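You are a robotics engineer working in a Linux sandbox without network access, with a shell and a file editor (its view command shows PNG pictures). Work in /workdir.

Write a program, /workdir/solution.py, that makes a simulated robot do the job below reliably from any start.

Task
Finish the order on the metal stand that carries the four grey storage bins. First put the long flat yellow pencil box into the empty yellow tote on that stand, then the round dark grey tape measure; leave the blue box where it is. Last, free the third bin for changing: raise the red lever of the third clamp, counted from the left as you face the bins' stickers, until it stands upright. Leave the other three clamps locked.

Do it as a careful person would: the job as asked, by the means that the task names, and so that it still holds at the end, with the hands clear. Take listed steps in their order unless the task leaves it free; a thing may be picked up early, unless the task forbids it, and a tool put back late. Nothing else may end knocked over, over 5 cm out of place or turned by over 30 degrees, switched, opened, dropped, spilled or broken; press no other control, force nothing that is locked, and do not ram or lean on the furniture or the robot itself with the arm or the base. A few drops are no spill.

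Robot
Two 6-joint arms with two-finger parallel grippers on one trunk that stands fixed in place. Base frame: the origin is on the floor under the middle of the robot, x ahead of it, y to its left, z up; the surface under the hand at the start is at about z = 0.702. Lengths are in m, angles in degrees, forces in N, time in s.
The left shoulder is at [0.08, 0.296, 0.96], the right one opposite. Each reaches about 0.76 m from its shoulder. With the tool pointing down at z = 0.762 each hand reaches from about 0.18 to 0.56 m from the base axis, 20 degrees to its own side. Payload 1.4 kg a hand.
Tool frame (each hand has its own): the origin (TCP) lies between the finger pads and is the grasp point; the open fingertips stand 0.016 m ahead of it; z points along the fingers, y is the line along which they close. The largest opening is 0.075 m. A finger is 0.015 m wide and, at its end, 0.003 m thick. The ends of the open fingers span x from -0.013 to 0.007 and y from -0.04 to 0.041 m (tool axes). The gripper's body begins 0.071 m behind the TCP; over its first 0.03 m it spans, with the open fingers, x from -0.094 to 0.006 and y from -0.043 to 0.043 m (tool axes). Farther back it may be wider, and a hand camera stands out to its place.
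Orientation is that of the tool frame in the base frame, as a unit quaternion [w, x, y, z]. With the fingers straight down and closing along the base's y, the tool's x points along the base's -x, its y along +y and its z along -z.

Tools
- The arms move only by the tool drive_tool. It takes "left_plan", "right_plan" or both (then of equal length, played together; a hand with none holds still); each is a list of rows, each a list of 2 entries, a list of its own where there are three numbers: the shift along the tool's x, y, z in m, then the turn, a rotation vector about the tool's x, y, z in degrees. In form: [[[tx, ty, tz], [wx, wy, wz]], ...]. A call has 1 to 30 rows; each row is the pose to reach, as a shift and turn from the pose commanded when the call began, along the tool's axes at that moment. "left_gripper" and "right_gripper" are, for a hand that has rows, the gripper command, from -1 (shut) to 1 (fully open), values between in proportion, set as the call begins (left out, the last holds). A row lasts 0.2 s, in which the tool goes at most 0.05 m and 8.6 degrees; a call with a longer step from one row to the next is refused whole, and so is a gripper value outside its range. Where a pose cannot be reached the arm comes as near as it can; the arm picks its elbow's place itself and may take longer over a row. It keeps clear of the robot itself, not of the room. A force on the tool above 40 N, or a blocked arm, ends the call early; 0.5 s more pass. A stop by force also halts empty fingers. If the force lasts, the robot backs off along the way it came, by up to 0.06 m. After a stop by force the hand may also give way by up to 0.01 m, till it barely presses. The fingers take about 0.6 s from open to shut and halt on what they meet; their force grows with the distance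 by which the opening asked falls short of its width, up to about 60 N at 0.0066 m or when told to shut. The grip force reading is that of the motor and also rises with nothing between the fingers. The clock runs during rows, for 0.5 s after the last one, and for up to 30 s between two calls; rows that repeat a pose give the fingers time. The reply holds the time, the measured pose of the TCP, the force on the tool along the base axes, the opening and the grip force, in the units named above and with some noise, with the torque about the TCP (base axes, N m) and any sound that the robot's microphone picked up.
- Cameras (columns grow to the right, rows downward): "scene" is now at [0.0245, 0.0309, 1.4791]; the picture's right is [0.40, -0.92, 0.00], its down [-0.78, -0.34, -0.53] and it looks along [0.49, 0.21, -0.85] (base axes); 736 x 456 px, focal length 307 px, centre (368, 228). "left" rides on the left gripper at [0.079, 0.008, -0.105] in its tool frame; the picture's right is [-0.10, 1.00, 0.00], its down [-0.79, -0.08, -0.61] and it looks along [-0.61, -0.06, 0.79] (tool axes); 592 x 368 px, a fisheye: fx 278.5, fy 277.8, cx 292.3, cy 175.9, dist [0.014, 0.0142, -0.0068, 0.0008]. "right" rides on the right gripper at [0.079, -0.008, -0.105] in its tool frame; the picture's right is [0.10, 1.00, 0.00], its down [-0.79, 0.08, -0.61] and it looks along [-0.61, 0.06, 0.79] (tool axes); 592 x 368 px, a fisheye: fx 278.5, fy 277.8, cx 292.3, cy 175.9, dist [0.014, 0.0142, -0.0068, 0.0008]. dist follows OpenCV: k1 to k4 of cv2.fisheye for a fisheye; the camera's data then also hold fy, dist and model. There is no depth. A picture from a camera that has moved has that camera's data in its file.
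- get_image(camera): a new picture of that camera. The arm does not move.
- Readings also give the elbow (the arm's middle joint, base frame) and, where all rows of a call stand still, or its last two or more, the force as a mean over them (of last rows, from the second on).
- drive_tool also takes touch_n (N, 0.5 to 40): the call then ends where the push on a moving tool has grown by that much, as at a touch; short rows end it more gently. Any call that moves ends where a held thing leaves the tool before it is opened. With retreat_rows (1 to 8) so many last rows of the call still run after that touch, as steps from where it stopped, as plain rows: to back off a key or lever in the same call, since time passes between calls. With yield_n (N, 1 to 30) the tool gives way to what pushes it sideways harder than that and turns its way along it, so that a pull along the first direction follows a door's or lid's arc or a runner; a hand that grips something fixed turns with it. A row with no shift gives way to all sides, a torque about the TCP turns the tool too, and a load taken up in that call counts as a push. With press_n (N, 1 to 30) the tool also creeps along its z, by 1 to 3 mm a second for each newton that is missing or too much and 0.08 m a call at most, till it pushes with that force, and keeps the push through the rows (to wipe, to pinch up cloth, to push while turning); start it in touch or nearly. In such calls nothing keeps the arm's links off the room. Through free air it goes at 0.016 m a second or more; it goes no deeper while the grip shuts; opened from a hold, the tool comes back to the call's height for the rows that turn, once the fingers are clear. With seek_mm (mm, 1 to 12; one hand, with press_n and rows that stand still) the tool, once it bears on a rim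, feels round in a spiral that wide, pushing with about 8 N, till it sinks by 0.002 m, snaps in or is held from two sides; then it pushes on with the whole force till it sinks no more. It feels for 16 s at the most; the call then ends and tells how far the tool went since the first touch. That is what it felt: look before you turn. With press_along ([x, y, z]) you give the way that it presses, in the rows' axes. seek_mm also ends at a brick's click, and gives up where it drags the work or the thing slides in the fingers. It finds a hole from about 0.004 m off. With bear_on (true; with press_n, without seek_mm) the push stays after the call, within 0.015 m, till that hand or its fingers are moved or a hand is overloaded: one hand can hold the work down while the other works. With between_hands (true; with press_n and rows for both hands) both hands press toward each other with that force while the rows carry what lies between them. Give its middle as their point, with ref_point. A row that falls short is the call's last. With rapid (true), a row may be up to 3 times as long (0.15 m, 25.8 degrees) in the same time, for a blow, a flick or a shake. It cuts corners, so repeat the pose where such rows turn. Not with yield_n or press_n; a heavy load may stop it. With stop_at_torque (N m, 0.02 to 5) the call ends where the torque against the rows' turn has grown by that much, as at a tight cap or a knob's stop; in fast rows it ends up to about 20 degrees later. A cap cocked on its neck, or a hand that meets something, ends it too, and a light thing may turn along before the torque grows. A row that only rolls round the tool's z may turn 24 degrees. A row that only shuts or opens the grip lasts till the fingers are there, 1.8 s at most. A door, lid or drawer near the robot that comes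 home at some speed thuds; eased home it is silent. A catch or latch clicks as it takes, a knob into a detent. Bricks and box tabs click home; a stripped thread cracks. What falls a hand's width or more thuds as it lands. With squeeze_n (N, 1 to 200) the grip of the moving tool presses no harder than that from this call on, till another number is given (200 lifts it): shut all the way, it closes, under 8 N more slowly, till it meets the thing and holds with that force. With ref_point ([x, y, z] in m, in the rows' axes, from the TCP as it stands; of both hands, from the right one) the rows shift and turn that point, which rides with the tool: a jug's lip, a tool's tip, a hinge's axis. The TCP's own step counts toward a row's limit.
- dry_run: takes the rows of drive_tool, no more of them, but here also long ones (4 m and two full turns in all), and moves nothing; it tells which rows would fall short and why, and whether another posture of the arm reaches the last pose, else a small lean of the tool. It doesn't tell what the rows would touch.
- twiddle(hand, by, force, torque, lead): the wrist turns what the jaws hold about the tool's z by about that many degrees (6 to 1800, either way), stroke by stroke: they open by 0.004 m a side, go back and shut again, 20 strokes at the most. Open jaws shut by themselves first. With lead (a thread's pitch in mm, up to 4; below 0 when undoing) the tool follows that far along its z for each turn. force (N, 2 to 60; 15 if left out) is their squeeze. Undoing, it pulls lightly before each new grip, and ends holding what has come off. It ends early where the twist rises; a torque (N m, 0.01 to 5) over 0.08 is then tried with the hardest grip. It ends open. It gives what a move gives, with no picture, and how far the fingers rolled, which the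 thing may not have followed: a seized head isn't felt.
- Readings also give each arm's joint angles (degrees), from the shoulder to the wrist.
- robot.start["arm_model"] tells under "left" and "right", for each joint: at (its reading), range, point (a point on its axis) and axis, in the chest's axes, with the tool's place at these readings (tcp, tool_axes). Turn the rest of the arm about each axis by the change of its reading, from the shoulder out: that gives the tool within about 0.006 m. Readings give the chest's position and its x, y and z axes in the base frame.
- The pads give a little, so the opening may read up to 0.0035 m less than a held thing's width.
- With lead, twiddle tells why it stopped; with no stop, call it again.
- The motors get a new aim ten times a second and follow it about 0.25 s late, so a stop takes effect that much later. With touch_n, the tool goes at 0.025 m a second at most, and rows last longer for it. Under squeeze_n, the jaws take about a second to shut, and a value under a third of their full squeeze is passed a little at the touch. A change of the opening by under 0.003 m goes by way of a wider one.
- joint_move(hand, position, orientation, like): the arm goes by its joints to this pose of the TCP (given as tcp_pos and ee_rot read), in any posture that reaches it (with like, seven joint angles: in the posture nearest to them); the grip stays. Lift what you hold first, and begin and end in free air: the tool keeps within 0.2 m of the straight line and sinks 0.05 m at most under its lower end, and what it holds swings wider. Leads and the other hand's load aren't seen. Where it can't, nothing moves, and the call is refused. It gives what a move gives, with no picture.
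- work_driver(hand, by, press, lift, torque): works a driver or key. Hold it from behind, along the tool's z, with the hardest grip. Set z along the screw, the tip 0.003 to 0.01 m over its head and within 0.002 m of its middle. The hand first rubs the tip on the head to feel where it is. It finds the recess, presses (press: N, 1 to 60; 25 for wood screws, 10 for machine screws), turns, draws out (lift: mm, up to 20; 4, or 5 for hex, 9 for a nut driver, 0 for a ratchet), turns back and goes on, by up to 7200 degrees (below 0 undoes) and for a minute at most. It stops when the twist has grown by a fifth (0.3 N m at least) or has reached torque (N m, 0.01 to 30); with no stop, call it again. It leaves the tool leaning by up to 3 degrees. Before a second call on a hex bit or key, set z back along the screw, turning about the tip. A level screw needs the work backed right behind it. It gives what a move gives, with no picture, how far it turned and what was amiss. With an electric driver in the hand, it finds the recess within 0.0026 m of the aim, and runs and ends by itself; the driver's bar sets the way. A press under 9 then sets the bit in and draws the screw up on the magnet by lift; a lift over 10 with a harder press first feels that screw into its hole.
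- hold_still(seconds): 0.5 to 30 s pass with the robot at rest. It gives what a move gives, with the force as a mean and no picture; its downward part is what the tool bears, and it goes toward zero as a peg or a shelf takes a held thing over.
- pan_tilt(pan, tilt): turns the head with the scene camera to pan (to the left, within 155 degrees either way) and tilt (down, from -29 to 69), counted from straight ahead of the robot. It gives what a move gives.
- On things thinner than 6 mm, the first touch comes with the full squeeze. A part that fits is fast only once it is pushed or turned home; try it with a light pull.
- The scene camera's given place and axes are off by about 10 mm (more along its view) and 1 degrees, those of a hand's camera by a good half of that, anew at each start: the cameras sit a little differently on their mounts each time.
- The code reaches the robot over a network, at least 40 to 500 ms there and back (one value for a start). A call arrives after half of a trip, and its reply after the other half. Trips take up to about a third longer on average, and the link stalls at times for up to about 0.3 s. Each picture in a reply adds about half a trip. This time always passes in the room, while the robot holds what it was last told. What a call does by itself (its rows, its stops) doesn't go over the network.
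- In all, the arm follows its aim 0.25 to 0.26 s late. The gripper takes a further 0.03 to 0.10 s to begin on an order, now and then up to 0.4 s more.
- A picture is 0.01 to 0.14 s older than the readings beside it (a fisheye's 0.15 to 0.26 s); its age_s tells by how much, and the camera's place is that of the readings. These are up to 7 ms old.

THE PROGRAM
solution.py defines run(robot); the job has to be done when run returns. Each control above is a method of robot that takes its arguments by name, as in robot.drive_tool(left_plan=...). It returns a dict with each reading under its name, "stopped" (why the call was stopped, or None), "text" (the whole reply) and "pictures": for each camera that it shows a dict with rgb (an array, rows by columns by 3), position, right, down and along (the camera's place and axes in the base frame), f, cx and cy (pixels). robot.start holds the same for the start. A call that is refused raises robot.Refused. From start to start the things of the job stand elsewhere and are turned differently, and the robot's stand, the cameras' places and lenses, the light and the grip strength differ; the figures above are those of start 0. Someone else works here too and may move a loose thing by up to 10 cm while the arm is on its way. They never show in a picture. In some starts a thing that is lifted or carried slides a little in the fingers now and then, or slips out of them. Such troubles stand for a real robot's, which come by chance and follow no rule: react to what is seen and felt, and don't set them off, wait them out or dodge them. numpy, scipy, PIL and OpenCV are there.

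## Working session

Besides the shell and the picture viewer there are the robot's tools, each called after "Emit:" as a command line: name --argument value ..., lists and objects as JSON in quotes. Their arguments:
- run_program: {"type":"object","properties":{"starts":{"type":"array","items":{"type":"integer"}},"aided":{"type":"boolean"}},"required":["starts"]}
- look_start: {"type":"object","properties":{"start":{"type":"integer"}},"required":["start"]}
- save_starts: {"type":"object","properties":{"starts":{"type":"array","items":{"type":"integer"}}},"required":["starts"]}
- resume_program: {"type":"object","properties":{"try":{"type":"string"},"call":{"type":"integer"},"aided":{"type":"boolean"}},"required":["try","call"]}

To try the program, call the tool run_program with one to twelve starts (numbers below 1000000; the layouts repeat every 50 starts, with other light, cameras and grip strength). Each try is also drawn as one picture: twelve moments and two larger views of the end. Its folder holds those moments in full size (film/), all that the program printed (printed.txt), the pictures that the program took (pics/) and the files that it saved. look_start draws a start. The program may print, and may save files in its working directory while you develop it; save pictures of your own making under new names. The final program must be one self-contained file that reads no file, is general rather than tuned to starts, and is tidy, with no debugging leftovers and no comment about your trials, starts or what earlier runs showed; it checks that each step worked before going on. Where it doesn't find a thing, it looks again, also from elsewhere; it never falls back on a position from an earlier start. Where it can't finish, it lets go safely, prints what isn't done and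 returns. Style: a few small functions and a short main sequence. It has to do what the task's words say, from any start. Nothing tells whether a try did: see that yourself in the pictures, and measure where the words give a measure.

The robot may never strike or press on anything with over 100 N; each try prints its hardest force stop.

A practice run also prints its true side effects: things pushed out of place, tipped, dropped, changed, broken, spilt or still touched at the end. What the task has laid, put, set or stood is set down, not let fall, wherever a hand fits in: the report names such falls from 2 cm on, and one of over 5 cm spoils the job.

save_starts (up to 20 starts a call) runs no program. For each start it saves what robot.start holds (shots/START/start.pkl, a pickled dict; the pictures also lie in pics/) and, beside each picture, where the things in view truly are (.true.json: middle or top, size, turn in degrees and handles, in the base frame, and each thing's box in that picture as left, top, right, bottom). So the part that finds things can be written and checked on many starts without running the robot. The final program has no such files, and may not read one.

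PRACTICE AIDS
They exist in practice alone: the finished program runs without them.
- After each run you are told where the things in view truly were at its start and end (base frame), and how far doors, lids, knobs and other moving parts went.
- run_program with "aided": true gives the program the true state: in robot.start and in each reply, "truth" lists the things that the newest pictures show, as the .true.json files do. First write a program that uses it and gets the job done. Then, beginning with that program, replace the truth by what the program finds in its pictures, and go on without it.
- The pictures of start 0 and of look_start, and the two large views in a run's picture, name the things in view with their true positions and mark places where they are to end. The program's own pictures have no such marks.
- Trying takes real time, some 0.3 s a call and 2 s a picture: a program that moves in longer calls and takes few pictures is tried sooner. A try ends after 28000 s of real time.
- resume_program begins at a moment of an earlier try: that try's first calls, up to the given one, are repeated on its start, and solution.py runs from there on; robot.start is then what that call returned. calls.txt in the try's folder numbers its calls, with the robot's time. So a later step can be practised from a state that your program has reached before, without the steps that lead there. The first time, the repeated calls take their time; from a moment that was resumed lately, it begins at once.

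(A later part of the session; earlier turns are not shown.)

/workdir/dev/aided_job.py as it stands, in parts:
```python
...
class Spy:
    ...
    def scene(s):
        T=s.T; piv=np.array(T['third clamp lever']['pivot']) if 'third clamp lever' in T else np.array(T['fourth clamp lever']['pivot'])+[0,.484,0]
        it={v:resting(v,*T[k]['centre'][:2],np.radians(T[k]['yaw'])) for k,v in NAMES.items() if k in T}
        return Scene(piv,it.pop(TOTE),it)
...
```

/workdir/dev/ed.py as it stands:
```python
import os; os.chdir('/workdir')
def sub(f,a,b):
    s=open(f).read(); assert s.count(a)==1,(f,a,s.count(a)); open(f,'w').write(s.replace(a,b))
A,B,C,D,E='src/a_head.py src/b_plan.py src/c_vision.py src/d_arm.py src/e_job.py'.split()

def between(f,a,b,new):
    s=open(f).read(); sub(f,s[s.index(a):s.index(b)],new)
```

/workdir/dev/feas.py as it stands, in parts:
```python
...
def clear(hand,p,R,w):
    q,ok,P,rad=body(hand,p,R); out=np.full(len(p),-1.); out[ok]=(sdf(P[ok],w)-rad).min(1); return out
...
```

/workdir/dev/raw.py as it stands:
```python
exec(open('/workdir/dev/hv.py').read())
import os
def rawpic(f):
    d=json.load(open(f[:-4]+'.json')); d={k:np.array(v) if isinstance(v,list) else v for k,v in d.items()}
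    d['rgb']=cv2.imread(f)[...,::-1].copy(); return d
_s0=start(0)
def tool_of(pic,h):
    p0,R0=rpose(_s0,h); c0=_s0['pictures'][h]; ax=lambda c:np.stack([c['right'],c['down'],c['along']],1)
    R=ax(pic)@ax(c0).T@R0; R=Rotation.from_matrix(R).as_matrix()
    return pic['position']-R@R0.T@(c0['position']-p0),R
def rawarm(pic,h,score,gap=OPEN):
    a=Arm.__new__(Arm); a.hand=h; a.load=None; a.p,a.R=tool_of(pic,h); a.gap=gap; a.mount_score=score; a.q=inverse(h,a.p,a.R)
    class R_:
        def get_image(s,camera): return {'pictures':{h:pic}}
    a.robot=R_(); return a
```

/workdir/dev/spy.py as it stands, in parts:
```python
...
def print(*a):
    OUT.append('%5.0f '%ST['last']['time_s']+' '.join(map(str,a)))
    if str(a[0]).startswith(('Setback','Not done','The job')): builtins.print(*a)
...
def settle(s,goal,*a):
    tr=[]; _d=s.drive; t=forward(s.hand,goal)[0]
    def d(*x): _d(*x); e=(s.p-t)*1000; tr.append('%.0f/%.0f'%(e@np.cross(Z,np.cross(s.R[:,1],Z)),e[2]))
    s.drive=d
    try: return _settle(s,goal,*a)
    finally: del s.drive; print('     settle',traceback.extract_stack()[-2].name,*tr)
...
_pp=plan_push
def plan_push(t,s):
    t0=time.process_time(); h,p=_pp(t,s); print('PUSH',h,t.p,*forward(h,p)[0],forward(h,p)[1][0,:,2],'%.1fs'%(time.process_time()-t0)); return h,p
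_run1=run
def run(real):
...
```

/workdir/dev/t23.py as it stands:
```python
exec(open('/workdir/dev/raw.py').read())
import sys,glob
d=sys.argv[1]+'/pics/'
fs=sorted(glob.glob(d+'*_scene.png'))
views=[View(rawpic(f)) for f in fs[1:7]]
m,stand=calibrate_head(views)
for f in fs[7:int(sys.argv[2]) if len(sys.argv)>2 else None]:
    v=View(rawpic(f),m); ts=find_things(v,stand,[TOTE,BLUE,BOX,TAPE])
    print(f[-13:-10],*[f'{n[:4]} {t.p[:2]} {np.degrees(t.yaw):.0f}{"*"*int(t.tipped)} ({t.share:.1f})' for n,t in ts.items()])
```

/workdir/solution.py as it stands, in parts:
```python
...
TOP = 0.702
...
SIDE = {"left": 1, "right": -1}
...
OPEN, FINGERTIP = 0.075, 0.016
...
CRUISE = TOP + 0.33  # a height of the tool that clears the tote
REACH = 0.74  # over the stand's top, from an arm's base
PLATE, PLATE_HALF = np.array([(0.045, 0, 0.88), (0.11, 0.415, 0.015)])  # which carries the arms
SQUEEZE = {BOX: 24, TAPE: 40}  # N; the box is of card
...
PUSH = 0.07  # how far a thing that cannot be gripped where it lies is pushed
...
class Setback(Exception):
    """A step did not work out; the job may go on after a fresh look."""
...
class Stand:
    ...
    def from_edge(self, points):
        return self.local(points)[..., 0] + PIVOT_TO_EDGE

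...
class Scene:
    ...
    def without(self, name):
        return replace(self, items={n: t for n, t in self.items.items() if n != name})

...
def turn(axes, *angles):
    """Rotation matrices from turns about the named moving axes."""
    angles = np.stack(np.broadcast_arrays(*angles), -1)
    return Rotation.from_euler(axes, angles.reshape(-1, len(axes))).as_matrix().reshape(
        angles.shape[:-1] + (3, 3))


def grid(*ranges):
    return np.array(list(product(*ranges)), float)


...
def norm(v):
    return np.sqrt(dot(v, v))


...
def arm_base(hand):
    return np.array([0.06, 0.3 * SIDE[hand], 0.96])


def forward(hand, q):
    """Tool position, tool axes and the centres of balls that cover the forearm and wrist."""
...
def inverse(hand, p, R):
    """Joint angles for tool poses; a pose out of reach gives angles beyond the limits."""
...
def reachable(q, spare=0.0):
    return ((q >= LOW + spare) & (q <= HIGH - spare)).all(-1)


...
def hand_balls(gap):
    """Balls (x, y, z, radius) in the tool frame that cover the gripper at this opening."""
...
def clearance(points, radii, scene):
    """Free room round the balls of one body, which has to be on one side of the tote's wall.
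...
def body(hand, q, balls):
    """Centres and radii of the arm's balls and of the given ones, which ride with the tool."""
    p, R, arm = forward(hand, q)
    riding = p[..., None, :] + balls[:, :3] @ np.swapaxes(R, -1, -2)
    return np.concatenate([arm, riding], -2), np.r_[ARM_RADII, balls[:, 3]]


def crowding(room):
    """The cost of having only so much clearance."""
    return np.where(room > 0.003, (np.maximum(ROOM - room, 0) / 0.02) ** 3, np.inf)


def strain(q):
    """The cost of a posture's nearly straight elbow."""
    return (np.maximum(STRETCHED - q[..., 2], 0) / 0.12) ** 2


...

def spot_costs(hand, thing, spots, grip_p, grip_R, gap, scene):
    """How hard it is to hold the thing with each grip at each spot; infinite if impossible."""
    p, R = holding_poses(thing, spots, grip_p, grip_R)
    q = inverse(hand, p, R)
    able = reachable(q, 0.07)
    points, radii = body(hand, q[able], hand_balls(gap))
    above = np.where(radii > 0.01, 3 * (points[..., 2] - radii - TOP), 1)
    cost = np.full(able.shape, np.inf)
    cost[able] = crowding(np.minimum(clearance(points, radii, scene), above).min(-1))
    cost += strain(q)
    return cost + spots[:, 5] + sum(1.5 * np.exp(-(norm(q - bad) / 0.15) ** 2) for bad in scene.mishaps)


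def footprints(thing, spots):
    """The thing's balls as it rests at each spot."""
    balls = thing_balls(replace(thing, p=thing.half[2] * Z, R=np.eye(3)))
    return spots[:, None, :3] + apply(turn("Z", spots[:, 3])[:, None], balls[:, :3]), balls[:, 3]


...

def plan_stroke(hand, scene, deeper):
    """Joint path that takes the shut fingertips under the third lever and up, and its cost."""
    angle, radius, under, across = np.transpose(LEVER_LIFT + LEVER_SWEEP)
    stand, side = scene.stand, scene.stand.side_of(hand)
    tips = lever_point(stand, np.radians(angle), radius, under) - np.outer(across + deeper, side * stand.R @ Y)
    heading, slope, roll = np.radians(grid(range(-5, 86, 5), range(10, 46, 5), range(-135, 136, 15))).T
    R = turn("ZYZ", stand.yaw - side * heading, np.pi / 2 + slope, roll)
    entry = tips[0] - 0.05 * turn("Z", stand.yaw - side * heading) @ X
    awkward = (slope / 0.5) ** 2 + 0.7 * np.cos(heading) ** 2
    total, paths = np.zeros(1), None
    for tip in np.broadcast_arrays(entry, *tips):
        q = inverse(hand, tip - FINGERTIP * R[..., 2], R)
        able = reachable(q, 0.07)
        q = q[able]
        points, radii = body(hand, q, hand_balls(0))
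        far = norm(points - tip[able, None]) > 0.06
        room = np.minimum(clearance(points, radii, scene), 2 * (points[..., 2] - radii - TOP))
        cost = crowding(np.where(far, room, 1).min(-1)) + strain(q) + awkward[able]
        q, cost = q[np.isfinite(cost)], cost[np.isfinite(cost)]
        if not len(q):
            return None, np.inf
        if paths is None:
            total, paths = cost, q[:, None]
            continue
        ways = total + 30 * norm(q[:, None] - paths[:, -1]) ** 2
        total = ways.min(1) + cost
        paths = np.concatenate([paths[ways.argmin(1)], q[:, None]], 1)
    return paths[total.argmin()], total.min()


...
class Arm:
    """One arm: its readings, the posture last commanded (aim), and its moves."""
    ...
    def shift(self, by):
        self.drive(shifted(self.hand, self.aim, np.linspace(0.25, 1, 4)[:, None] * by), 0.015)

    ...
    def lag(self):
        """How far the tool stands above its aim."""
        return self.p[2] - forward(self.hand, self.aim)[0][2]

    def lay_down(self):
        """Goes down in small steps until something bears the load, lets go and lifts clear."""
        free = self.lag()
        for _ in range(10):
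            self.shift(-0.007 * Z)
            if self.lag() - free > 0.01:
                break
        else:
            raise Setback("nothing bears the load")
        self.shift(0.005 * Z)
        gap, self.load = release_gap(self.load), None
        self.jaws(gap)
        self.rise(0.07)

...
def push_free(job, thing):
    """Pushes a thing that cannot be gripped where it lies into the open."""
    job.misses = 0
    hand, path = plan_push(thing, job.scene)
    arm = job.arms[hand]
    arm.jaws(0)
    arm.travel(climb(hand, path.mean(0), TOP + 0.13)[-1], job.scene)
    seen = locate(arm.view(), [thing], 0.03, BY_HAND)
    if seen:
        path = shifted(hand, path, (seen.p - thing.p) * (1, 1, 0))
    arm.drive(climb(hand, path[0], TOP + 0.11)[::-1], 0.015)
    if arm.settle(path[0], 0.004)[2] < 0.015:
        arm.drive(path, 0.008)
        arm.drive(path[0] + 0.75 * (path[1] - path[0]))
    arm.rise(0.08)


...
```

Emit:
run_program --starts '[426,431,435,416,421,402,412,419,424,444]'

```text
start 426: the program ran to its end; ended at 353 s after 219 calls; force stops 0; side effects: none; picture: runs/075_start426/film.png
truly, at the start (base frame, m): pencil box middle [0.608, -0.222, 0.714], turned 156.0 degrees; spare tote middle [0.594, 0.139, 0.822], turned 35.0 degrees; tape measure middle [0.466, -0.153, 0.735], turned -64.0 degrees; third clamp lever middle [0.69, -0.122, 0.743], turned to -0.0 degrees (shut 0.0, open 100.0); stationery box middle [0.52, -0.38, 0.724], turned -90.0 degrees; second clamp lever middle [0.69, 0.354, 0.743], turned to -0.0 degrees (shut 0.0, open 100.0); fourth clamp lever middle [0.69, -0.606, 0.743], turned to -0.0 degrees (shut 0.0, open 100.0)
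truly, at the end (base frame, m): pencil box middle [0.606, 0.119, 0.718], turned -42.0 degrees; spare tote middle [0.594, 0.139, 0.822], turned 35.0 degrees; tape measure middle [0.575, 0.238, 0.739], turned -102.0 degrees; third clamp lever middle [0.773, -0.122, 0.787], turned to 99.2 degrees (shut 0.0, open 100.0)
truly, parts that move: third clamp lever turns from 0 (shut) to 100 (open) degrees: -0 at the start, -0 to 99.2 on the way, 99.2 at the end; second clamp lever turns from 0 (shut) to 100 (open) degrees: -0 at the start, -0 to -0 on the way, -0 at the end; fourth clamp lever turns from 0 (shut) to 100 (open) degrees: -0 at the start, -0 to -0 on the way, -0 at the end; third clamp plunger slides from -1 (shut) to 24 (open) mm: 0.4 at the start, 0.4 to 21.8 on the way, 21.8 at the end; third clamp tip slides from 0 (shut) to 5 (open) mm: 2 at the start, -0 to 2 on the way, -0 at the end; fourth clamp plunger slides from -1 (shut) to 24 (open) mm: 0.4 at the start, 0.4 to 0.4 on the way, 0.4 at the end; fourth clamp tip slides from 0 (shut) to 5 (open) mm: 2 at the start, 2 to 2 on the way, 2 at the end
The job is done.

start 431: the program ran to its end; ended at 281 s after 174 calls; force stops 0; side effects: none; picture: runs/075_start431/film.png
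truly, at the start (base frame, m): pencil box middle [0.437, -0.193, 0.714], turned -50.0 degrees; spare tote middle [0.522, 0.168, 0.822], turned -13.0 degrees; tape measure middle [0.601, -0.115, 0.735], turned 28.0 degrees; third clamp lever middle [0.69, -0.022, 0.743], turned to -0.0 degrees (shut 0.0, open 100.0); stationery box middle [0.52, -0.353, 0.724], turned -90.0 degrees; fourth clamp lever middle [0.69, -0.506, 0.743], turned to -0.0 degrees (shut 0.0, open 100.0)
truly, at the end (base frame, m): pencil box middle [0.541, 0.188, 0.718], turned 65.0 degrees; spare tote middle [0.522, 0.168, 0.822], turned -13.0 degrees; tape measure middle [0.517, 0.28, 0.739], turned 80.0 degrees; third clamp lever middle [0.773, -0.022, 0.787], turned to 99.3 degrees (shut 0.0, open 100.0)
truly, parts that move: third clamp lever turns from 0 (shut) to 100 (open) degrees: -0 at the start, -0 to 99.3 on the way, 99.3 at the end; fourth clamp lever turns from 0 (shut) to 100 (open) degrees: -0 at the start, -0 to -0 on the way, -0 at the end; third clamp tip slides from 0 (shut) to 5 (open) mm: 2 at the start, -0 to 2 on the way, -0 at the end; third clamp plunger slides from -1 (shut) to 24 (open) mm: 0.4 at the start, 0.4 to 21.8 on the way, 21.8 at the end; second clamp tip slides from 0 (shut) to 5 (open) mm: 2 at the start, 2 to 2 on the way, 2 at the end; fourth clamp plunger slides from -1 (shut) to 24 (open) mm: 0.4 at the start, 0.4 to 0.4 on the way, 0.4 at the end; second clamp lever turns from 0 (shut) to 100 (open) degrees: -0 at the start, -0 to -0 on the way, -0 at the end; second clamp plunger slides from -1 (shut) to 24 (open) mm: 0.4 at the start, 0.4 to 0.4 on the way, 0.4 at the end
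Setback: the tape measure does not show where it was set down
The job is done.

start 435: the program ran to its end; ended at 412 s after 262 calls; force stops 0; side effects: none; picture: runs/075_start435/film.png
truly, at the start (base frame, m): pencil box middle [0.599, -0.062, 0.714], turned 179.0 degrees; spare tote middle [0.617, 0.15, 0.822], turned 96.0 degrees; tape measure middle [0.488, -0.138, 0.735], turned 167.0 degrees; third clamp lever middle [0.69, -0.022, 0.743], turned to -0.0 degrees (shut 0.0, open 100.0); stationery box middle [0.52, -0.267, 0.724], turned -90.0 degrees; fourth clamp lever middle [0.69, -0.506, 0.743], turned to -0.0 degrees (shut 0.0, open 100.0)
truly, at the end (base frame, m): pencil box middle [0.63, 0.176, 0.718], turned 169.0 degrees; spare tote middle [0.617, 0.15, 0.822], turned 96.0 degrees; tape measure middle [0.622, 0.109, 0.739], turned -27.0 degrees; third clamp lever middle [0.773, -0.022, 0.788], turned to 99.1 degrees (shut 0.0, open 100.0)
truly, parts that move: third clamp lever turns from 0 (shut) to 100 (open) degrees: -0 at the start, -0 to 99.1 on the way, 99.1 at the end; fourth clamp lever turns from 0 (shut) to 100 (open) degrees: -0 at the start, -0 to -0 on the way, -0 at the end; third clamp tip slides from 0 (shut) to 5 (open) mm: 2 at the start, -0 to 2 on the way, -0 at the end; fourth clamp plunger slides from -1 (shut) to 24 (open) mm: 0.4 at the start, 0.4 to 0.4 on the way, 0.4 at the end; fourth clamp tip slides from 0 (shut) to 5 (open) mm: 2 at the start, 2 to 2 on the way, 2 at the end; third clamp plunger slides from -1 (shut) to 24 (open) mm: 0.4 at the start, 0.4 to 21.7 on the way, 21.7 at the end; second clamp lever turns from 0 (shut) to 100 (open) degrees: -0 at the start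, -0 to -0 on the way, -0 at the end; second clamp tip slides from 0 (shut) to 5 (open) mm: 2 at the start, 2 to 2 on the way, 2 at the end
Setback: the pencil box slipped out of the fingers
The job is done.

start 416: the program ran to its end; ended at 284 s after 184 calls; force stops 0; side effects: none; picture: runs/075_start416/film.png
truly, at the start (base frame, m): pencil box middle [0.631, -0.158, 0.714], turned -80.0 degrees; spare tote middle [0.627, 0.17, 0.822], turned -175.0 degrees; tape measure middle [0.499, -0.264, 0.735], turned 125.0 degrees; third clamp lever middle [0.69, -0.022, 0.743], turned to -0.0 degrees (shut 0.0, open 100.0); stationery box middle [0.52, -0.395, 0.724], turned -90.0 degrees; fourth clamp lever middle [0.69, -0.506, 0.743], turned to -0.0 degrees (shut 0.0, open 100.0)
truly, at the end (base frame, m): pencil box middle [0.615, 0.202, 0.718], turned -52.0 degrees; spare tote middle [0.627, 0.17, 0.822], turned -175.0 degrees; tape measure middle [0.6, 0.108, 0.739], turned 113.0 degrees; third clamp lever middle [0.773, -0.022, 0.788], turned to 99.1 degrees (shut 0.0, open 100.0)
truly, parts that move: third clamp lever turns from 0 (shut) to 100 (open) degrees: -0 at the start, -0 to 99.1 on the way, 99.1 at the end; fourth clamp lever turns from 0 (shut) to 100 (open) degrees: -0 at the start, -0 to -0 on the way, -0 at the end; third clamp tip slides from 0 (shut) to 5 (open) mm: 2 at the start, -0 to 2 on the way, -0 at the end; fourth clamp plunger slides from -1 (shut) to 24 (open) mm: 0.4 at the start, 0.4 to 0.4 on the way, 0.4 at the end; fourth clamp tip slides from 0 (shut) to 5 (open) mm: 2 at the start, 2 to 2 on the way, 2 at the end; third clamp plunger slides from -1 (shut) to 24 (open) mm: 0.4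 at the start, 0.4 to 21.7 on the way, 21.7 at the end; second clamp lever turns from 0 (shut) to 100 (open) degrees: -0 at the start, -0 to -0 on the way, -0 at the end
The job is done.

start 421: the program ran to its end; ended at 532 s after 328 calls; force stops 0; side effects: none; picture: runs/075_start421/film.png
truly, at the start (base frame, m): pencil box middle [0.611, -0.2, 0.714], turned -180.0 degrees; spare tote middle [0.62, 0.143, 0.822], turned -88.0 degrees; tape measure middle [0.478, -0.103, 0.735], turned 111.0 degrees; third clamp lever middle [0.69, -0.072, 0.743], turned to -0.0 degrees (shut 0.0, open 100.0); stationery box middle [0.603, -0.37, 0.724], turned -90.0 degrees; fourth clamp lever middle [0.69, -0.556, 0.743], turned to -0.0 degrees (shut 0.0, open 100.0); second clamp lever middle [0.69, 0.404, 0.743], turned to -0.0 degrees (shut 0.0, open 100.0)
truly, at the end (base frame, m): pencil box middle [0.633, 0.163, 0.718], turned 166.0 degrees; spare tote middle [0.62, 0.143, 0.822], turned -88.0 degrees; tape measure middle [0.649, 0.159, 0.747], turned 168.0 degrees; third clamp lever middle [0.773, -0.072, 0.787], turned to 99.3 degrees (shut 0.0, open 100.0)
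truly, parts that move: third clamp lever turns from 0 (shut) to 100 (open) degrees: -0 at the start, -0 to 99.3 on the way, 99.3 at the end; fourth clamp lever turns from 0 (shut) to 100 (open) degrees: -0 at the start, -0 to -0 on the way, -0 at the end; second clamp lever turns from 0 (shut) to 100 (open) degrees: -0 at the start, -0 to -0 on the way, -0 at the end; third clamp plunger slides from -1 (shut) to 24 (open) mm: 0.4 at the start, 0.4 to 21.8 on the way, 21.8 at the end; third clamp tip slides from 0 (shut) to 5 (open) mm: 2 at the start, -0 to 2 on the way, -0 at the end; fourth clamp plunger slides from -1 (shut) to 24 (open) mm: 0.4 at the start, 0.4 to 0.4 on the way, 0.4 at the end; fourth clamp tip slides from 0 (shut) to 5 (open) mm: 2 at the start, 2 to 2 on the way, 2 at the end; second clamp plunger slides from -1 (shut) to 24 (open) mm: 0.4 at the start, 0.4 to 0.4 on the way, 0.4 at the end
Setback: the pencil box slipped out of the fingers
Setback: the tape measure slipped out of the fingers
Setback: the fingers did not get round the tape measure
Setback: the tape measure does not lie as it was seen
Setback: the tape measure slipped out of the fingers
The job is done.

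start 402: the program ran to its end; ended at 466 s after 295 calls; force stops 0; side effects: none; picture: runs/075_start402/film.png
truly, at the start (base frame, m): pencil box middle [0.615, -0.345, 0.714], turned 162.0 degrees; spare tote middle [0.536, 0.115, 0.822], turned 37.0 degrees; tape measure middle [0.495, -0.181, 0.735], turned 75.0 degrees; third clamp lever middle [0.69, -0.122, 0.743], turned to -0.0 degrees (shut 0.0, open 100.0); stationery box middle [0.52, -0.494, 0.724], turned -90.0 degrees; second clamp lever middle [0.69, 0.354, 0.743], turned to -0.0 degrees (shut 0.0, open 100.0); fourth clamp lever middle [0.69, -0.606, 0.743], turned to -0.0 degrees (shut 0.0, open 100.0); second clamp plunger middle [0.797, 0.354, 0.73], slid to 0.0004 (shut -0.001, open 0.024)
truly, at the end (base frame, m): pencil box middle [0.55, 0.099, 0.718], turned -41.0 degrees; spare tote middle [0.536, 0.115, 0.822], turned 37.0 degrees; tape measure middle [0.782, -0.395, 0.718], turned 38.0 degrees; third clamp lever middle [0.69, -0.122, 0.743], turned to -0.0 degrees (shut 0.0, open 100.0)
truly, parts that move: third clamp lever turns from 0 (shut) to 100 (open) degrees: -0 at the start, -0 to -0 on the way, -0 at the end; second clamp lever turns from 0 (shut) to 100 (open) degrees: -0 at the start, -0 to -0 on the way, -0 at the end; fourth clamp lever turns from 0 (shut) to 100 (open) degrees: -0 at the start, -0 to -0 on the way, -0 at the end; second clamp plunger slides from -1 (shut) to 24 (open) mm: 0.4 at the start, 0.4 to 0.4 on the way, 0.4 at the end; third clamp plunger slides from -1 (shut) to 24 (open) mm: 0.4 at the start, 0.4 to 0.4 on the way, 0.4 at the end; third clamp tip slides from 0 (shut) to 5 (open) mm: 2 at the start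, 2 to 2 on the way, 2 at the end; fourth clamp tip slides from 0 (shut) to 5 (open) mm: 2 at the start, 2 to 2 on the way, 2 at the end; fourth clamp plunger slides from -1 (shut) to 24 (open) mm: 0.4 at the start, 0.4 to 0.4 on the way, 0.4 at the end
Setback: the tape measure slipped out of the fingers
Setback: the tape measure slipped out of the fingers
Setback: neither hand gets at the tape measure
Setback: neither hand gets at the tape measure
Setback: neither hand gets at the tape measure
Setback: neither hand gets at the tape measure
Setback: neither hand gets at the tape measure
Setback: neither hand gets at the tape measure
Setback: neither hand gets at the tape measure
Setback: neither hand gets at the tape measure
Setback: neither hand gets at the tape measure
Setback: neither hand gets at the tape measure
Setback: neither hand gets at the tape measure
Setback: neither hand gets at the tape measure
Setback: neither hand gets at the tape measure
Setback: neither hand gets at the tape measure
Not done: put the tape measure into the tote; raise the third clamp's lever

start 412: the program ran to its end; ended at 404 s after 224 calls; force stops 0; side effects: none; picture: runs/075_start412/film.png
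truly, at the start (base frame, m): pencil box middle [0.549, -0.241, 0.714], turned -156.0 degrees; spare tote middle [0.533, 0.21, 0.822], turned 163.0 degrees; tape measure middle [0.469, -0.112, 0.735], turned 72.0 degrees; third clamp lever middle [0.69, -0.072, 0.743], turned to -0.0 degrees (shut 0.0, open 100.0); stationery box middle [0.47, -0.37, 0.724], turned -90.0 degrees; fourth clamp lever middle [0.69, -0.556, 0.743], turned to -0.0 degrees (shut 0.0, open 100.0)
truly, at the end (base frame, m): pencil box middle [0.552, 0.225, 0.718], turned -123.0 degrees; spare tote middle [0.533, 0.21, 0.822], turned 163.0 degrees; tape measure middle [0.527, 0.306, 0.739], turned 71.0 degrees; third clamp lever middle [0.773, -0.072, 0.787], turned to 99.2 degrees (shut 0.0, open 100.0)
truly, parts that move: third clamp lever turns from 0 (shut) to 100 (open) degrees: -0 at the start, -0 to 99.2 on the way, 99.2 at the end; fourth clamp lever turns from 0 (shut) to 100 (open) degrees: -0 at the start, -0 to -0 on the way, -0 at the end; third clamp plunger slides from -1 (shut) to 24 (open) mm: 0.4 at the start, 0.4 to 21.7 on the way, 21.7 at the end; third clamp tip slides from 0 (shut) to 5 (open) mm: 2 at the start, -0 to 2 on the way, -0 at the end; fourth clamp plunger slides from -1 (shut) to 24 (open) mm: 0.4 at the start, 0.4 to 0.4 on the way, 0.4 at the end; fourth clamp tip slides from 0 (shut) to 5 (open) mm: 2 at the start, 2 to 2 on the way, 2 at the end
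The job is done.

start 419: the program ran to its end; ended at 308 s after 172 calls; force stops 0; side effects: none; picture: runs/075_start419/film.png
truly, at the start (base frame, m): pencil box middle [0.461, -0.089, 0.714], turned -122.0 degrees; spare tote middle [0.589, 0.165, 0.822], turned 93.0 degrees; tape measure middle [0.625, -0.027, 0.735], turned 138.0 degrees; third clamp lever middle [0.69, -0.072, 0.743], turned to -0.0 degrees (shut 0.0, open 100.0); stationery box middle [0.52, -0.279, 0.724], turned -90.0 degrees; second clamp lever middle [0.69, 0.404, 0.743], turned to -0.0 degrees (shut 0.0, open 100.0); second clamp plunger middle [0.797, 0.404, 0.73], slid to 0.0004 (shut -0.001, open 0.024); second clamp tip middle [0.841, 0.404, 0.73], slid to 0.002 (shut 0.0, open 0.005); fourth clamp lever middle [0.69, -0.556, 0.743], turned to -0.0 degrees (shut 0.0, open 100.0)
truly, at the end (base frame, m): pencil box middle [0.572, 0.183, 0.718], turned -13.0 degrees; spare tote middle [0.589, 0.165, 0.822], turned 93.0 degrees; tape measure middle [0.506, 0.115, 0.739], turned 65.0 degrees; third clamp lever middle [0.773, -0.072, 0.787], turned to 99.2 degrees (shut 0.0, open 100.0)
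truly, parts that move: third clamp lever turns from 0 (shut) to 100 (open) degrees: -0 at the start, -0 to 99.2 on the way, 99.2 at the end; second clamp lever turns from 0 (shut) to 100 (open) degrees: -0 at the start, -0 to -0 on the way, -0 at the end; second clamp plunger slides from -1 (shut) to 24 (open) mm: 0.4 at the start, 0.4 to 0.4 on the way, 0.4 at the end; second clamp tip slides from 0 (shut) to 5 (open) mm: 2 at the start, 2 to 2 on the way, 2 at the end; fourth clamp lever turns from 0 (shut) to 100 (open) degrees: -0 at the start, -0 to -0 on the way, -0 at the end; third clamp plunger slides from -1 (shut) to 24 (open) mm: 0.4 at the start, 0.4 to 21.7 on the way, 21.7 at the end; third clamp tip slides from 0 (shut) to 5 (open) mm: 2 at the start, -0 to 2 on the way, -0 at the end
Setback: the fingers did not get round the pencil box
The job is done.

start 424: the program ran to its end; ended at 178 s after 115 calls; force stops 0; side effects: none; picture: runs/075_start424/film.png
truly, at the start (base frame, m): pencil box middle [0.478, -0.353, 0.714], turned -8.0 degrees; spare tote middle [0.507, 0.064, 0.822], turned -20.0 degrees; tape measure middle [0.54, -0.22, 0.735], turned 152.0 degrees; stationery box middle [0.52, -0.468, 0.724], turned -90.0 degrees; fourth clamp lever middle [0.69, -0.556, 0.743], turned to -0.0 degrees (shut 0.0, open 100.0); second clamp lever middle [0.69, 0.404, 0.743], turned to -0.0 degrees (shut 0.0, open 100.0)
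truly, at the end (base frame, m): pencil box middle [0.531, 0.071, 0.718], turned 85.0 degrees; spare tote middle [0.507, 0.064, 0.822], turned -20.0 degrees; third clamp lever middle [0.773, -0.072, 0.788], turned to 99.1 degrees (shut 0.0, open 100.0)
truly, parts that move: fourth clamp lever turns from 0 (shut) to 100 (open) degrees: -0 at the start, -0 to -0 on the way, -0 at the end; second clamp lever turns from 0 (shut) to 100 (open) degrees: -0 at the start, -0 to -0 on the way, -0 at the end; fourth clamp plunger slides from -1 (shut) to 24 (open) mm: 0.4 at the start, 0.4 to 0.4 on the way, 0.4 at the end; fourth clamp tip slides from 0 (shut) to 5 (open) mm: 2 at the start, 2 to 2 on the way, 2 at the end; third clamp lever turns from 0 (shut) to 100 (open) degrees: -0 at the start, -0 to 99.1 on the way, 99.1 at the end; third clamp plunger slides from -1 (shut) to 24 (open) mm: 0.4 at the start, 0.4 to 21.7 on the way, 21.7 at the end; third clamp tip slides from 0 (shut) to 5 (open) mm: 2 at the start, -0 to 2 on the way, -0 at the end; second clamp plunger slides from -1 (shut) to 24 (open) mm: 0.4 at the start, 0.4 to 0.4 on the way, 0.4 at the end
The job is done.

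start 444: the program ran to its end; ended at 339 s after 205 calls; force stops 0; side effects: none; picture: runs/075_start444/film.png
truly, at the start (base frame, m): pencil box middle [0.349, -0.465, 0.714], turned 109.0 degrees; spare tote middle [0.556, -0.099, 0.822], turned -23.0 degrees; tape measure middle [0.3, -0.245, 0.735], turned 76.0 degrees; third clamp lever middle [0.436, -0.468, 0.743], turned to -0.0 degrees (shut 0.0, open 100.0); stationery box middle [0.167, -0.498, 0.724], turned -135.0 degrees; third clamp plunger middle [0.512, -0.544, 0.73], slid to 0.0004 (shut -0.001, open 0.024); third clamp tip middle [0.544, -0.575, 0.73], slid to 0.002 (shut 0.0, open 0.005)
truly, at the end (base frame, m): spare tote middle [0.556, -0.099, 0.822], turned -23.0 degrees; tape measure middle [0.566, -0.177, 0.739], turned -67.0 degrees; third clamp lever middle [0.495, -0.527, 0.788], turned to 99.1 degrees (shut 0.0, open 100.0); fourth clamp lever middle [0.095, -0.81, 0.743], turned to -0.0 degrees (shut 0.0, open 100.0); stationery box middle [0.167, -0.498, 0.724], turned -135.0 degrees
truly, parts that move: third clamp lever turns from 0 (shut) to 100 (open) degrees: -0 at the start, -0 to 99.1 on the way, 99.1 at the end; third clamp plunger slides from -1 (shut) to 24 (open) mm: 0.4 at the start, 0.4 to 21.7 on the way, 21.7 at the end; third clamp tip slides from 0 (shut) to 5 (open) mm: 2 at the start, -0 to 2 on the way, -0 at the end; fourth clamp lever turns from 0 (shut) to 100 (open) degrees: -0 at the start, -0 to -0 on the way, -0 at the end; fourth clamp plunger slides from -1 (shut) to 24 (open) mm: 0.4 at the start, 0.4 to 0.4 on the way, 0.4 at the end; fourth clamp tip slides from 0 (shut) to 5 (open) mm: 2 at the start,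 2 to 2 on the way, 2 at the end
Setback: the pencil box slipped out of the fingers
Setback: the pencil box slipped out of the fingers
Setback: the pencil box slipped out of the fingers
The job is done.
```

View /workdir/runs/075_start402/film.png

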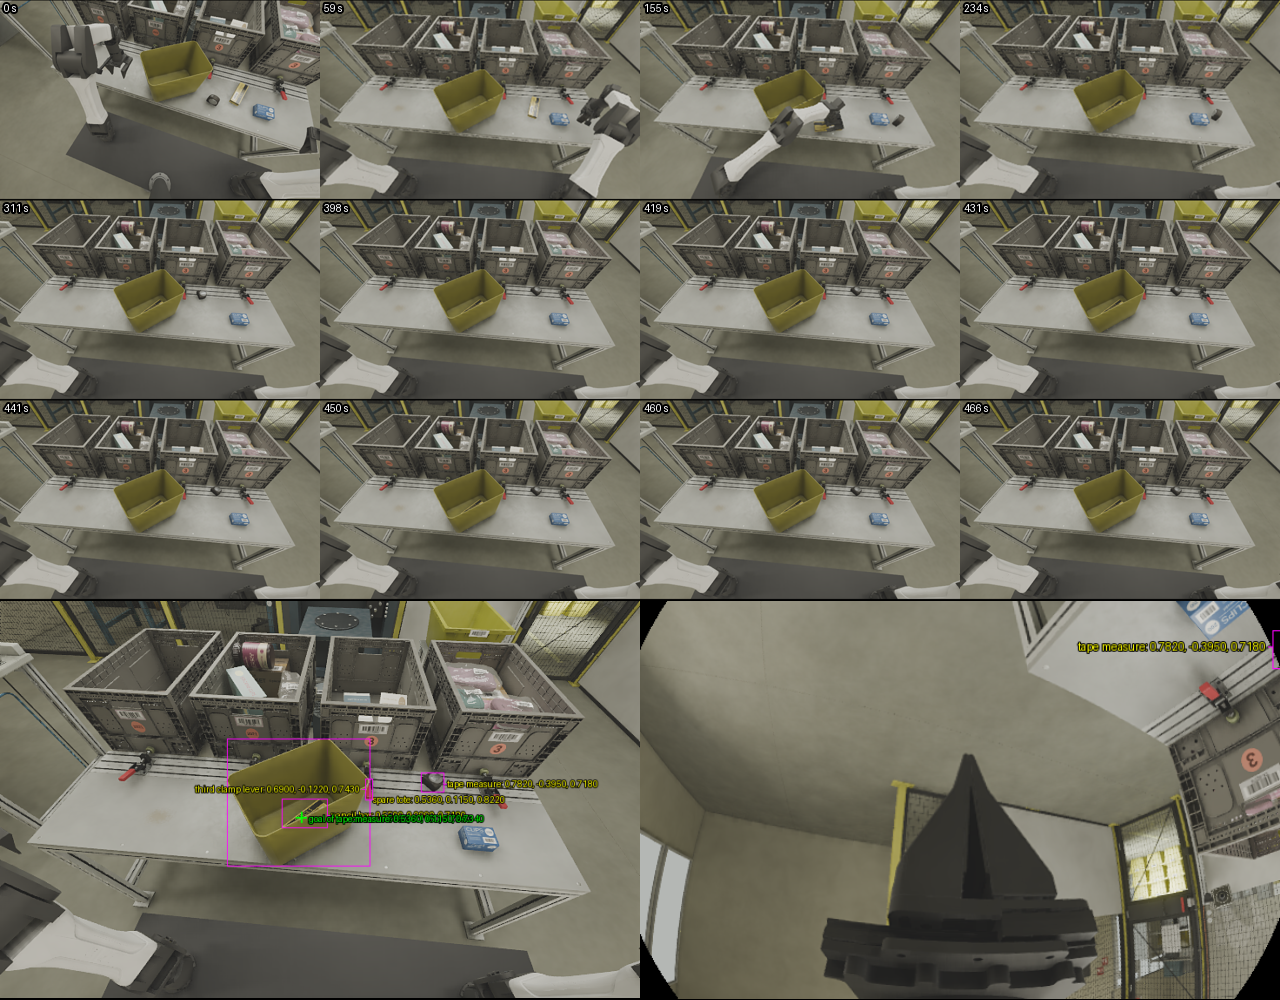

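```bash
cd /workdir; python3 dev/t23.py runs/075_start402 30 | cut -c1-150 | sed 's/tote [^b]*//' ; awk '$2>215 && $2<380 {printf "%s:%s:%s  ", $1,$2,substr($4,1,3)}' runs/075_start402/calls.txt; python3 - <<'E'
import cv2,numpy as np,glob
ims=[]
for r in ('421','424','444'):
    fs=sorted(glob.glob(f'runs/075_start{r}/pics/*t.png'))
    for f in fs[-4:-2]:
        im=cv2.resize(cv2.imread(f),(444,276)); cv2.putText(im,r+' '+f.split('/')[-1],(4,14),0,.5,(0,255,255)); ims.append(im)
cv2.imwrite('/tmp/a.png',np.hstack([np.vstack(ims[i:i+2]) for i in (0,2,4)]))
E
```

```text
020 blue [ 0.521 -0.493] -90 (0.9) penc [ 0.615 -0.345] -18 (0.8) tape [ 0.495 -0.179] 73 (0.8)
044 
065 blue [ 0.521 -0.493] -90 (0.9) penc [ 0.615 -0.345] -18 (0.8) tape [ 0.517 -0.617] -48 (0.8)
087 
106 blue [ 0.521 -0.493] -90 (0.9) penc [ 0.444 -0.143] -81 (0.8) tape [ 0.517 -0.617] -48 (0.8)
131 blue [ 0.521 -0.493] -90 (0.9) penc [ 0.433 -0.14 ] -82* (0.6) tape [ 0.517 -0.617] -48 (0.8)
134 blue [ 0.521 -0.493] -90 (0.9) tape [ 0.517 -0.617] -48 (0.8)
152 blue [ 0.521 -0.493] -90 (0.9) tape [ 0.517 -0.617] -48 (0.8)
154 blue [ 0.521 -0.493] -90 (0.9) tape [ 0.517 -0.617] -48 (0.8)
156 blue [ 0.521 -0.492] -90 (0.9) tape [ 0.517 -0.617] -48 (0.8)
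158 blue [ 0.521 -0.493] -90 (0.9) tape [ 0.517 -0.617] -48 (0.8)
176 blue [ 0.521 -0.492] -90 (0.9) tape [ 0.482 -0.765] -26 (0.5)
184 blue [ 0.521 -0.493] -90 (0.9) tape [ 0.567 -0.62 ] -30 (0.9)
186 blue [ 0.521 -0.493] -90 (0.9) tape [ 0.567 -0.62 ] -30 (0.9)
204 blue [ 0.521 -0.493] -90 (0.9) tape [ 0.489 -0.731] -24 (0.5)
213 blue [ 0.521 -0.492] -90 (0.9) tape [ 0.73  -0.325] 108* (1.0)
215 blue [ 0.521 -0.492] -90 (0.9) tape [ 0.73  -0.325] 109* (1.0)
228 blue [ 0.521 -0.492] -90 (0.9) tape [ 0.726 -0.267] 97* (1.1)
230 blue [ 0.521 -0.492] -90 (0.9) tape [ 0.726 -0.267] 97* (1.1)
243 blue [ 0.521 -0.492] -90 (0.9) tape [ 0.742 -0.315] 115* (1.0)
245 blue [ 0.521 -0.493] -90 (0.9) tape [ 0.742 -0.315] 115* (1.0)
258 blue [ 0.521 -0.492] -90 (0.9) tape [ 0.761 -0.355] 118* (1.0)
260 blue [ 0.521 -0.492] -90 (0.9) tape [ 0.761 -0.356] 117* (1.0)
147:216.5:dri  148:218.8:dri  149:220.6:dri  150:221.7:pan  151:221.9:get  152:224.5:dri  153:226.6:dri  154:228.5:dri  155:232.4:dri  156:233.3:joi  157:234.4:pan  158:234.5:get  159:235.9:pan  160:236.1:get  161:239.8:dri  162:243.8:dri  163:243.9:get  164:246.9:dri  165:247.0:get  166:248.4:dri  167:249.9:dri  168:250.7:dri  169:251.6:dri  170:252.4:dri  171:253.2:dri  172:254.1:dri  173:255.7:dri  174:257.8:dri  175:259.6:dri  176:260.7:pan  177:260.9:get  178:265.3:dri  179:267.9:dri  180:270.0:dri  181:271.8:dri  182:277.6:dri  183:278.5:joi  184:279.6:pan  185:279.8:get  186:281.1:pan  187:281.3:get  188:285.9:dri  189:291.4:dri  190:291.5:get  191:294.7:dri  192:295.6:dri  193:299.1:dri  194:299.9:dri  195:301.9:dri  196:307.6:dri  197:308.5:joi  198:309.6:pan  199:309.7:get  200:311.1:pan  201:311.3:get  202:315.0:dri  203:320.9:dri  204:321.0:get  205:324.2:dri  206:325.1:dri  207:328.7:dri  208:329.6:dri  209:331.5:dri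  210:337.4:dri  211:338.2:joi  212:339.4:pan  213:339.5:get  214:340.8:pan  215:341.0:get  216:344.3:dri  217:350.4:dri  218:350.5:get  219:353.7:dri  220:354.6:dri  221:358.2:dri  222:359.0:dri  223:360.9:dri  224:366.9:dri  225:367.8:joi  226:368.9:pan  227:369.1:get  228:370.4:pan  229:370.6:get  230:373.8:dri  231:379.9:dri  
```

View /tmp/a.png

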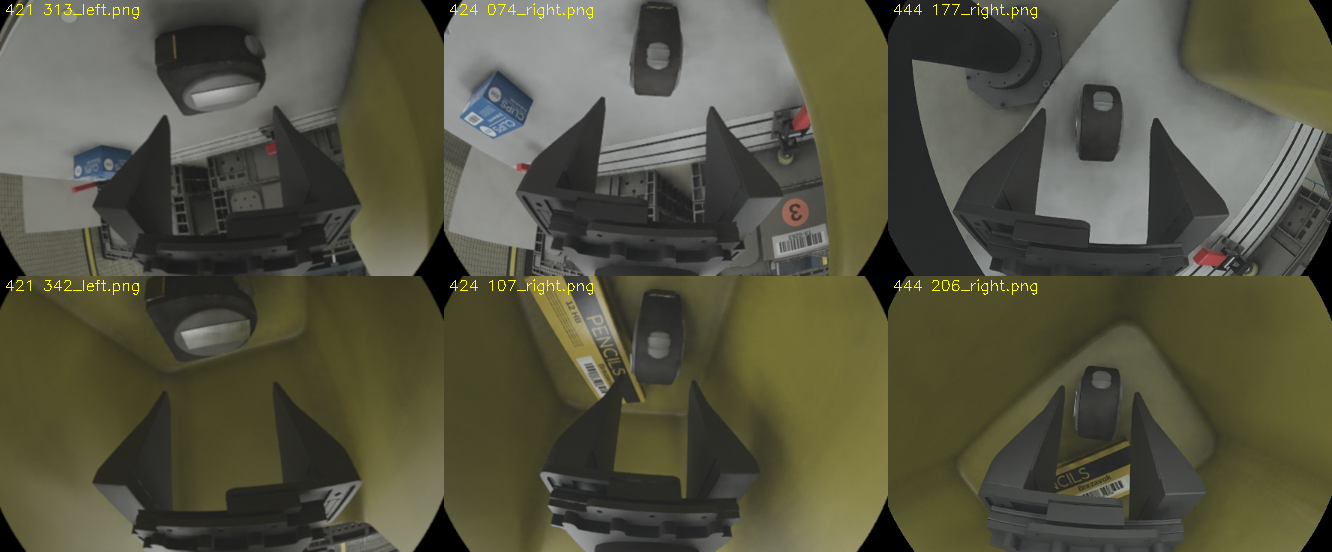

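```bash
cd /workdir && python3 - <<'EOF'
exec(open('/workdir/dev/ed.py').read())
sub(A,'''REACH = 0.74  # over the stand's top, from an arm's base
''','''REACH, EASY_REACH = 0.74, 0.5  # over the stand's top, from an arm's base
''')
sub(B,'''def spot_costs(''','''def working_room(hand, q, gap, scene):
    """The least clearance of an arm whose fingertips may come down to the stand's top."""
    points, radii = body(hand, q, hand_balls(gap))
    above = np.where(radii > 0.01, 3 * (points[..., 2] - radii - TOP), 1)
    return np.minimum(clearance(points, radii, scene), above).min(-1)


def spot_costs(''')
sub(B,'''    points, radii = body(hand, q[able], hand_balls(gap))
    above = np.where(radii > 0.01, 3 * (points[..., 2] - radii - TOP), 1)
    cost = np.full(able.shape, np.inf)
    cost[able] = crowding(np.minimum(clearance(points, radii, scene), above).min(-1))
''','''    cost = np.full(able.shape, np.inf)
    cost[able] = crowding(working_room(hand, q[able], gap, scene))
''')
between(B,'def plan_push(','def plan_stroke(','''def ways_out(thing, scene):
    """The level directions in which a thing has room to slide, each with its cost."""
    for angle in np.radians(range(0, 360, 30)):
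        way = turn("Z", thing.yaw + angle) @ X
        spots = np.array([np.r_[thing.p[:2] + d * way[:2], TOP, thing.yaw] for d in np.linspace(0, PUSH, 5)])
        points, radii = footprints(thing, spots)
        to_edge = scene.stand.from_edge(points) - radii
        room = np.minimum(clearance(points, radii, scene), to_edge).min(-1)
        if room.min() >= min(room[0] - 0.015, 0.01) and to_edge[-1].min() >= 0.01:
            too_far = min(norm(spots[-1, :2] - arm_base(hand)[:2]) for hand in SIDE) - EASY_REACH
            yield way, np.sin(2 * angle) ** 2 - 50 * min(room[-1], 0.1) + 80 * max(too_far, 0)


def plan_push(thing, scene):
    """How shut fingertips slide a thing into the open: the hand, two postures, and whether by its top."""
    rest, foot, options = scene.without(thing.name), np.r_[thing.p[:2], TOP + 0.008], []
    R = turn("ZYZ", *np.radians(grid(range(0, 360, 30), range(115, 176, 15), range(0, 360, 30))).T)
    for (way, way_cost), hand, by_top in product(ways_out(thing, rest), SIDE, (False, True)):
        behind = 0.025 + 1 / np.abs(way @ thing.R / thing.half).max()
        first = foot + 2 * thing.half[2] * Z if by_top else foot - behind * way
        tips = np.array([first, first + (PUSH if by_top else PUSH + 0.02) * way])
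        q = inverse(hand, tips[:, None] - FINGERTIP * R[..., 2], R)
        cost = np.where(reachable(q, 0.07).all(0), way_cost + 3 * by_top + 2 * R[:, 2, 2], np.inf)
        for postures, obstacles in zip(q, (rest if by_top else scene, rest)):
            cost += 0.3 * crowding(working_room(hand, postures, 0, obstacles)) + strain(postures)
        options.append((cost.min(), hand, q[:, cost.argmin()], by_top))
    cost, *plan = min(options, key=lambda option: option[0], default=[np.inf])
    if not np.isfinite(cost):
        raise Setback(f"neither hand gets at the {thing.name}")
    return plan


''')
between(D,'    def lay_down(','        self.shift(0.005 * Z)','''    def touch_down(self):
        """Goes down in small steps until something bears the hand or its load."""
        free = self.lag()
        for _ in range(10):
            self.shift(-0.007 * Z)
            if self.lag() - free > 0.01:
                return
        raise Setback(f"the {self.hand} hand meets nothing below it")

    def lay_down(self):
        """Sets the load down, lets go and lifts clear."""
        self.touch_down()
''')
sub(E,'"""Pushes a thing that cannot be gripped where it lies into the open."""','"""Pushes or drags a thing that cannot be gripped where it lies into the open."""')
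sub(E,'hand, path = plan_push(','hand, path, by_top = plan_push(')
sub(E,'''    if arm.settle(path[0], 0.004)[2] < 0.015:
''','''    if by_top:
        arm.touch_down()
        arm.shift(np.diff(forward(hand, path)[0], axis=0))
    elif arm.settle(path[0], 0.004)[2] < 0.015:
''')
EOF
cat src/[a-e]_*.py dev/spy.py > /dev/null; python3 - <<'EOF'
exec(open('/workdir/dev/ed.py').read())
sub('dev/spy.py',"h,p=_pp(t,s); print('PUSH',h,","h,p,b=_pp(t,s); print('PUSH',b,h,"); sub('dev/spy.py',"); return h,p\n","); return h,p,b\n")
open('dev/spy.py','a').write('''
_td=Arm.touch_down
def touch_down(s):
    f=np.array(ST['last'][s.hand+'_ft_force']); _td(s); print('     touch',s.p,np.array(ST['last'][s.hand+'_ft_force'])-f)
Arm.touch_down=touch_down
''')
EOF
cat src/[a-e]_*.py dev/spy.py > solution.py; cat src/[a-e]_*.py | awk 'length>112'
```

```text
(no output)
```

Emit:
resume_program --try "075_start402" --call 187 --aided true

```text
start 402: the program ran to its end; ended at 579 s after 182 calls; force stops 0; side effects: none; picture: runs/076_start402/film.png
truly, at the start (base frame, m): pencil box middle [0.615, -0.345, 0.714], turned 162.0 degrees; spare tote middle [0.536, 0.115, 0.822], turned 37.0 degrees; tape measure middle [0.495, -0.181, 0.735], turned 75.0 degrees; third clamp lever middle [0.69, -0.122, 0.743], turned to -0.0 degrees (shut 0.0, open 100.0); stationery box middle [0.52, -0.494, 0.724], turned -90.0 degrees; second clamp lever middle [0.69, 0.354, 0.743], turned to -0.0 degrees (shut 0.0, open 100.0); fourth clamp lever middle [0.69, -0.606, 0.743], turned to -0.0 degrees (shut 0.0, open 100.0); second clamp plunger middle [0.797, 0.354, 0.73], slid to 0.0004 (shut -0.001, open 0.024)
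truly, at the end (base frame, m): pencil box middle [0.55, 0.099, 0.718], turned -41.0 degrees; spare tote middle [0.536, 0.115, 0.822], turned 37.0 degrees; tape measure middle [0.516, 0.224, 0.722], turned 79.0 degrees; third clamp lever middle [0.773, -0.122, 0.787], turned to 99.3 degrees (shut 0.0, open 100.0)
truly, parts that move: third clamp lever turns from 0 (shut) to 100 (open) degrees: -0 at the start, -0 to 99.3 on the way, 99.3 at the end; second clamp lever turns from 0 (shut) to 100 (open) degrees: -0 at the start, -0 to -0 on the way, -0 at the end; fourth clamp lever turns from 0 (shut) to 100 (open) degrees: -0 at the start, -0 to -0 on the way, -0 at the end; second clamp plunger slides from -1 (shut) to 24 (open) mm: 0.4 at the start, 0.4 to 0.4 on the way, 0.4 at the end; third clamp plunger slides from -1 (shut) to 24 (open) mm: 0.4 at the start, 0.4 to 21.8 on the way, 21.8 at the end; third clamp tip slides from 0 (shut) to 5 (open) mm: 2 at the start, -0 to 2 on the way, -0 at the end; fourth clamp plunger slides from -1 (shut) to 24 (open) mm: 0.4 at the start, 0.4 to 0.4 on the way, 0.4 at the end; fourth clamp tip slides from 0 (shut) to 5 (open) mm: 2 at the start, 2 to 2 on the way, 2 at the end
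Setback: the tape measure does not lie as it was seen
Setback: the tape measure does not lie as it was seen
The job is done.
```

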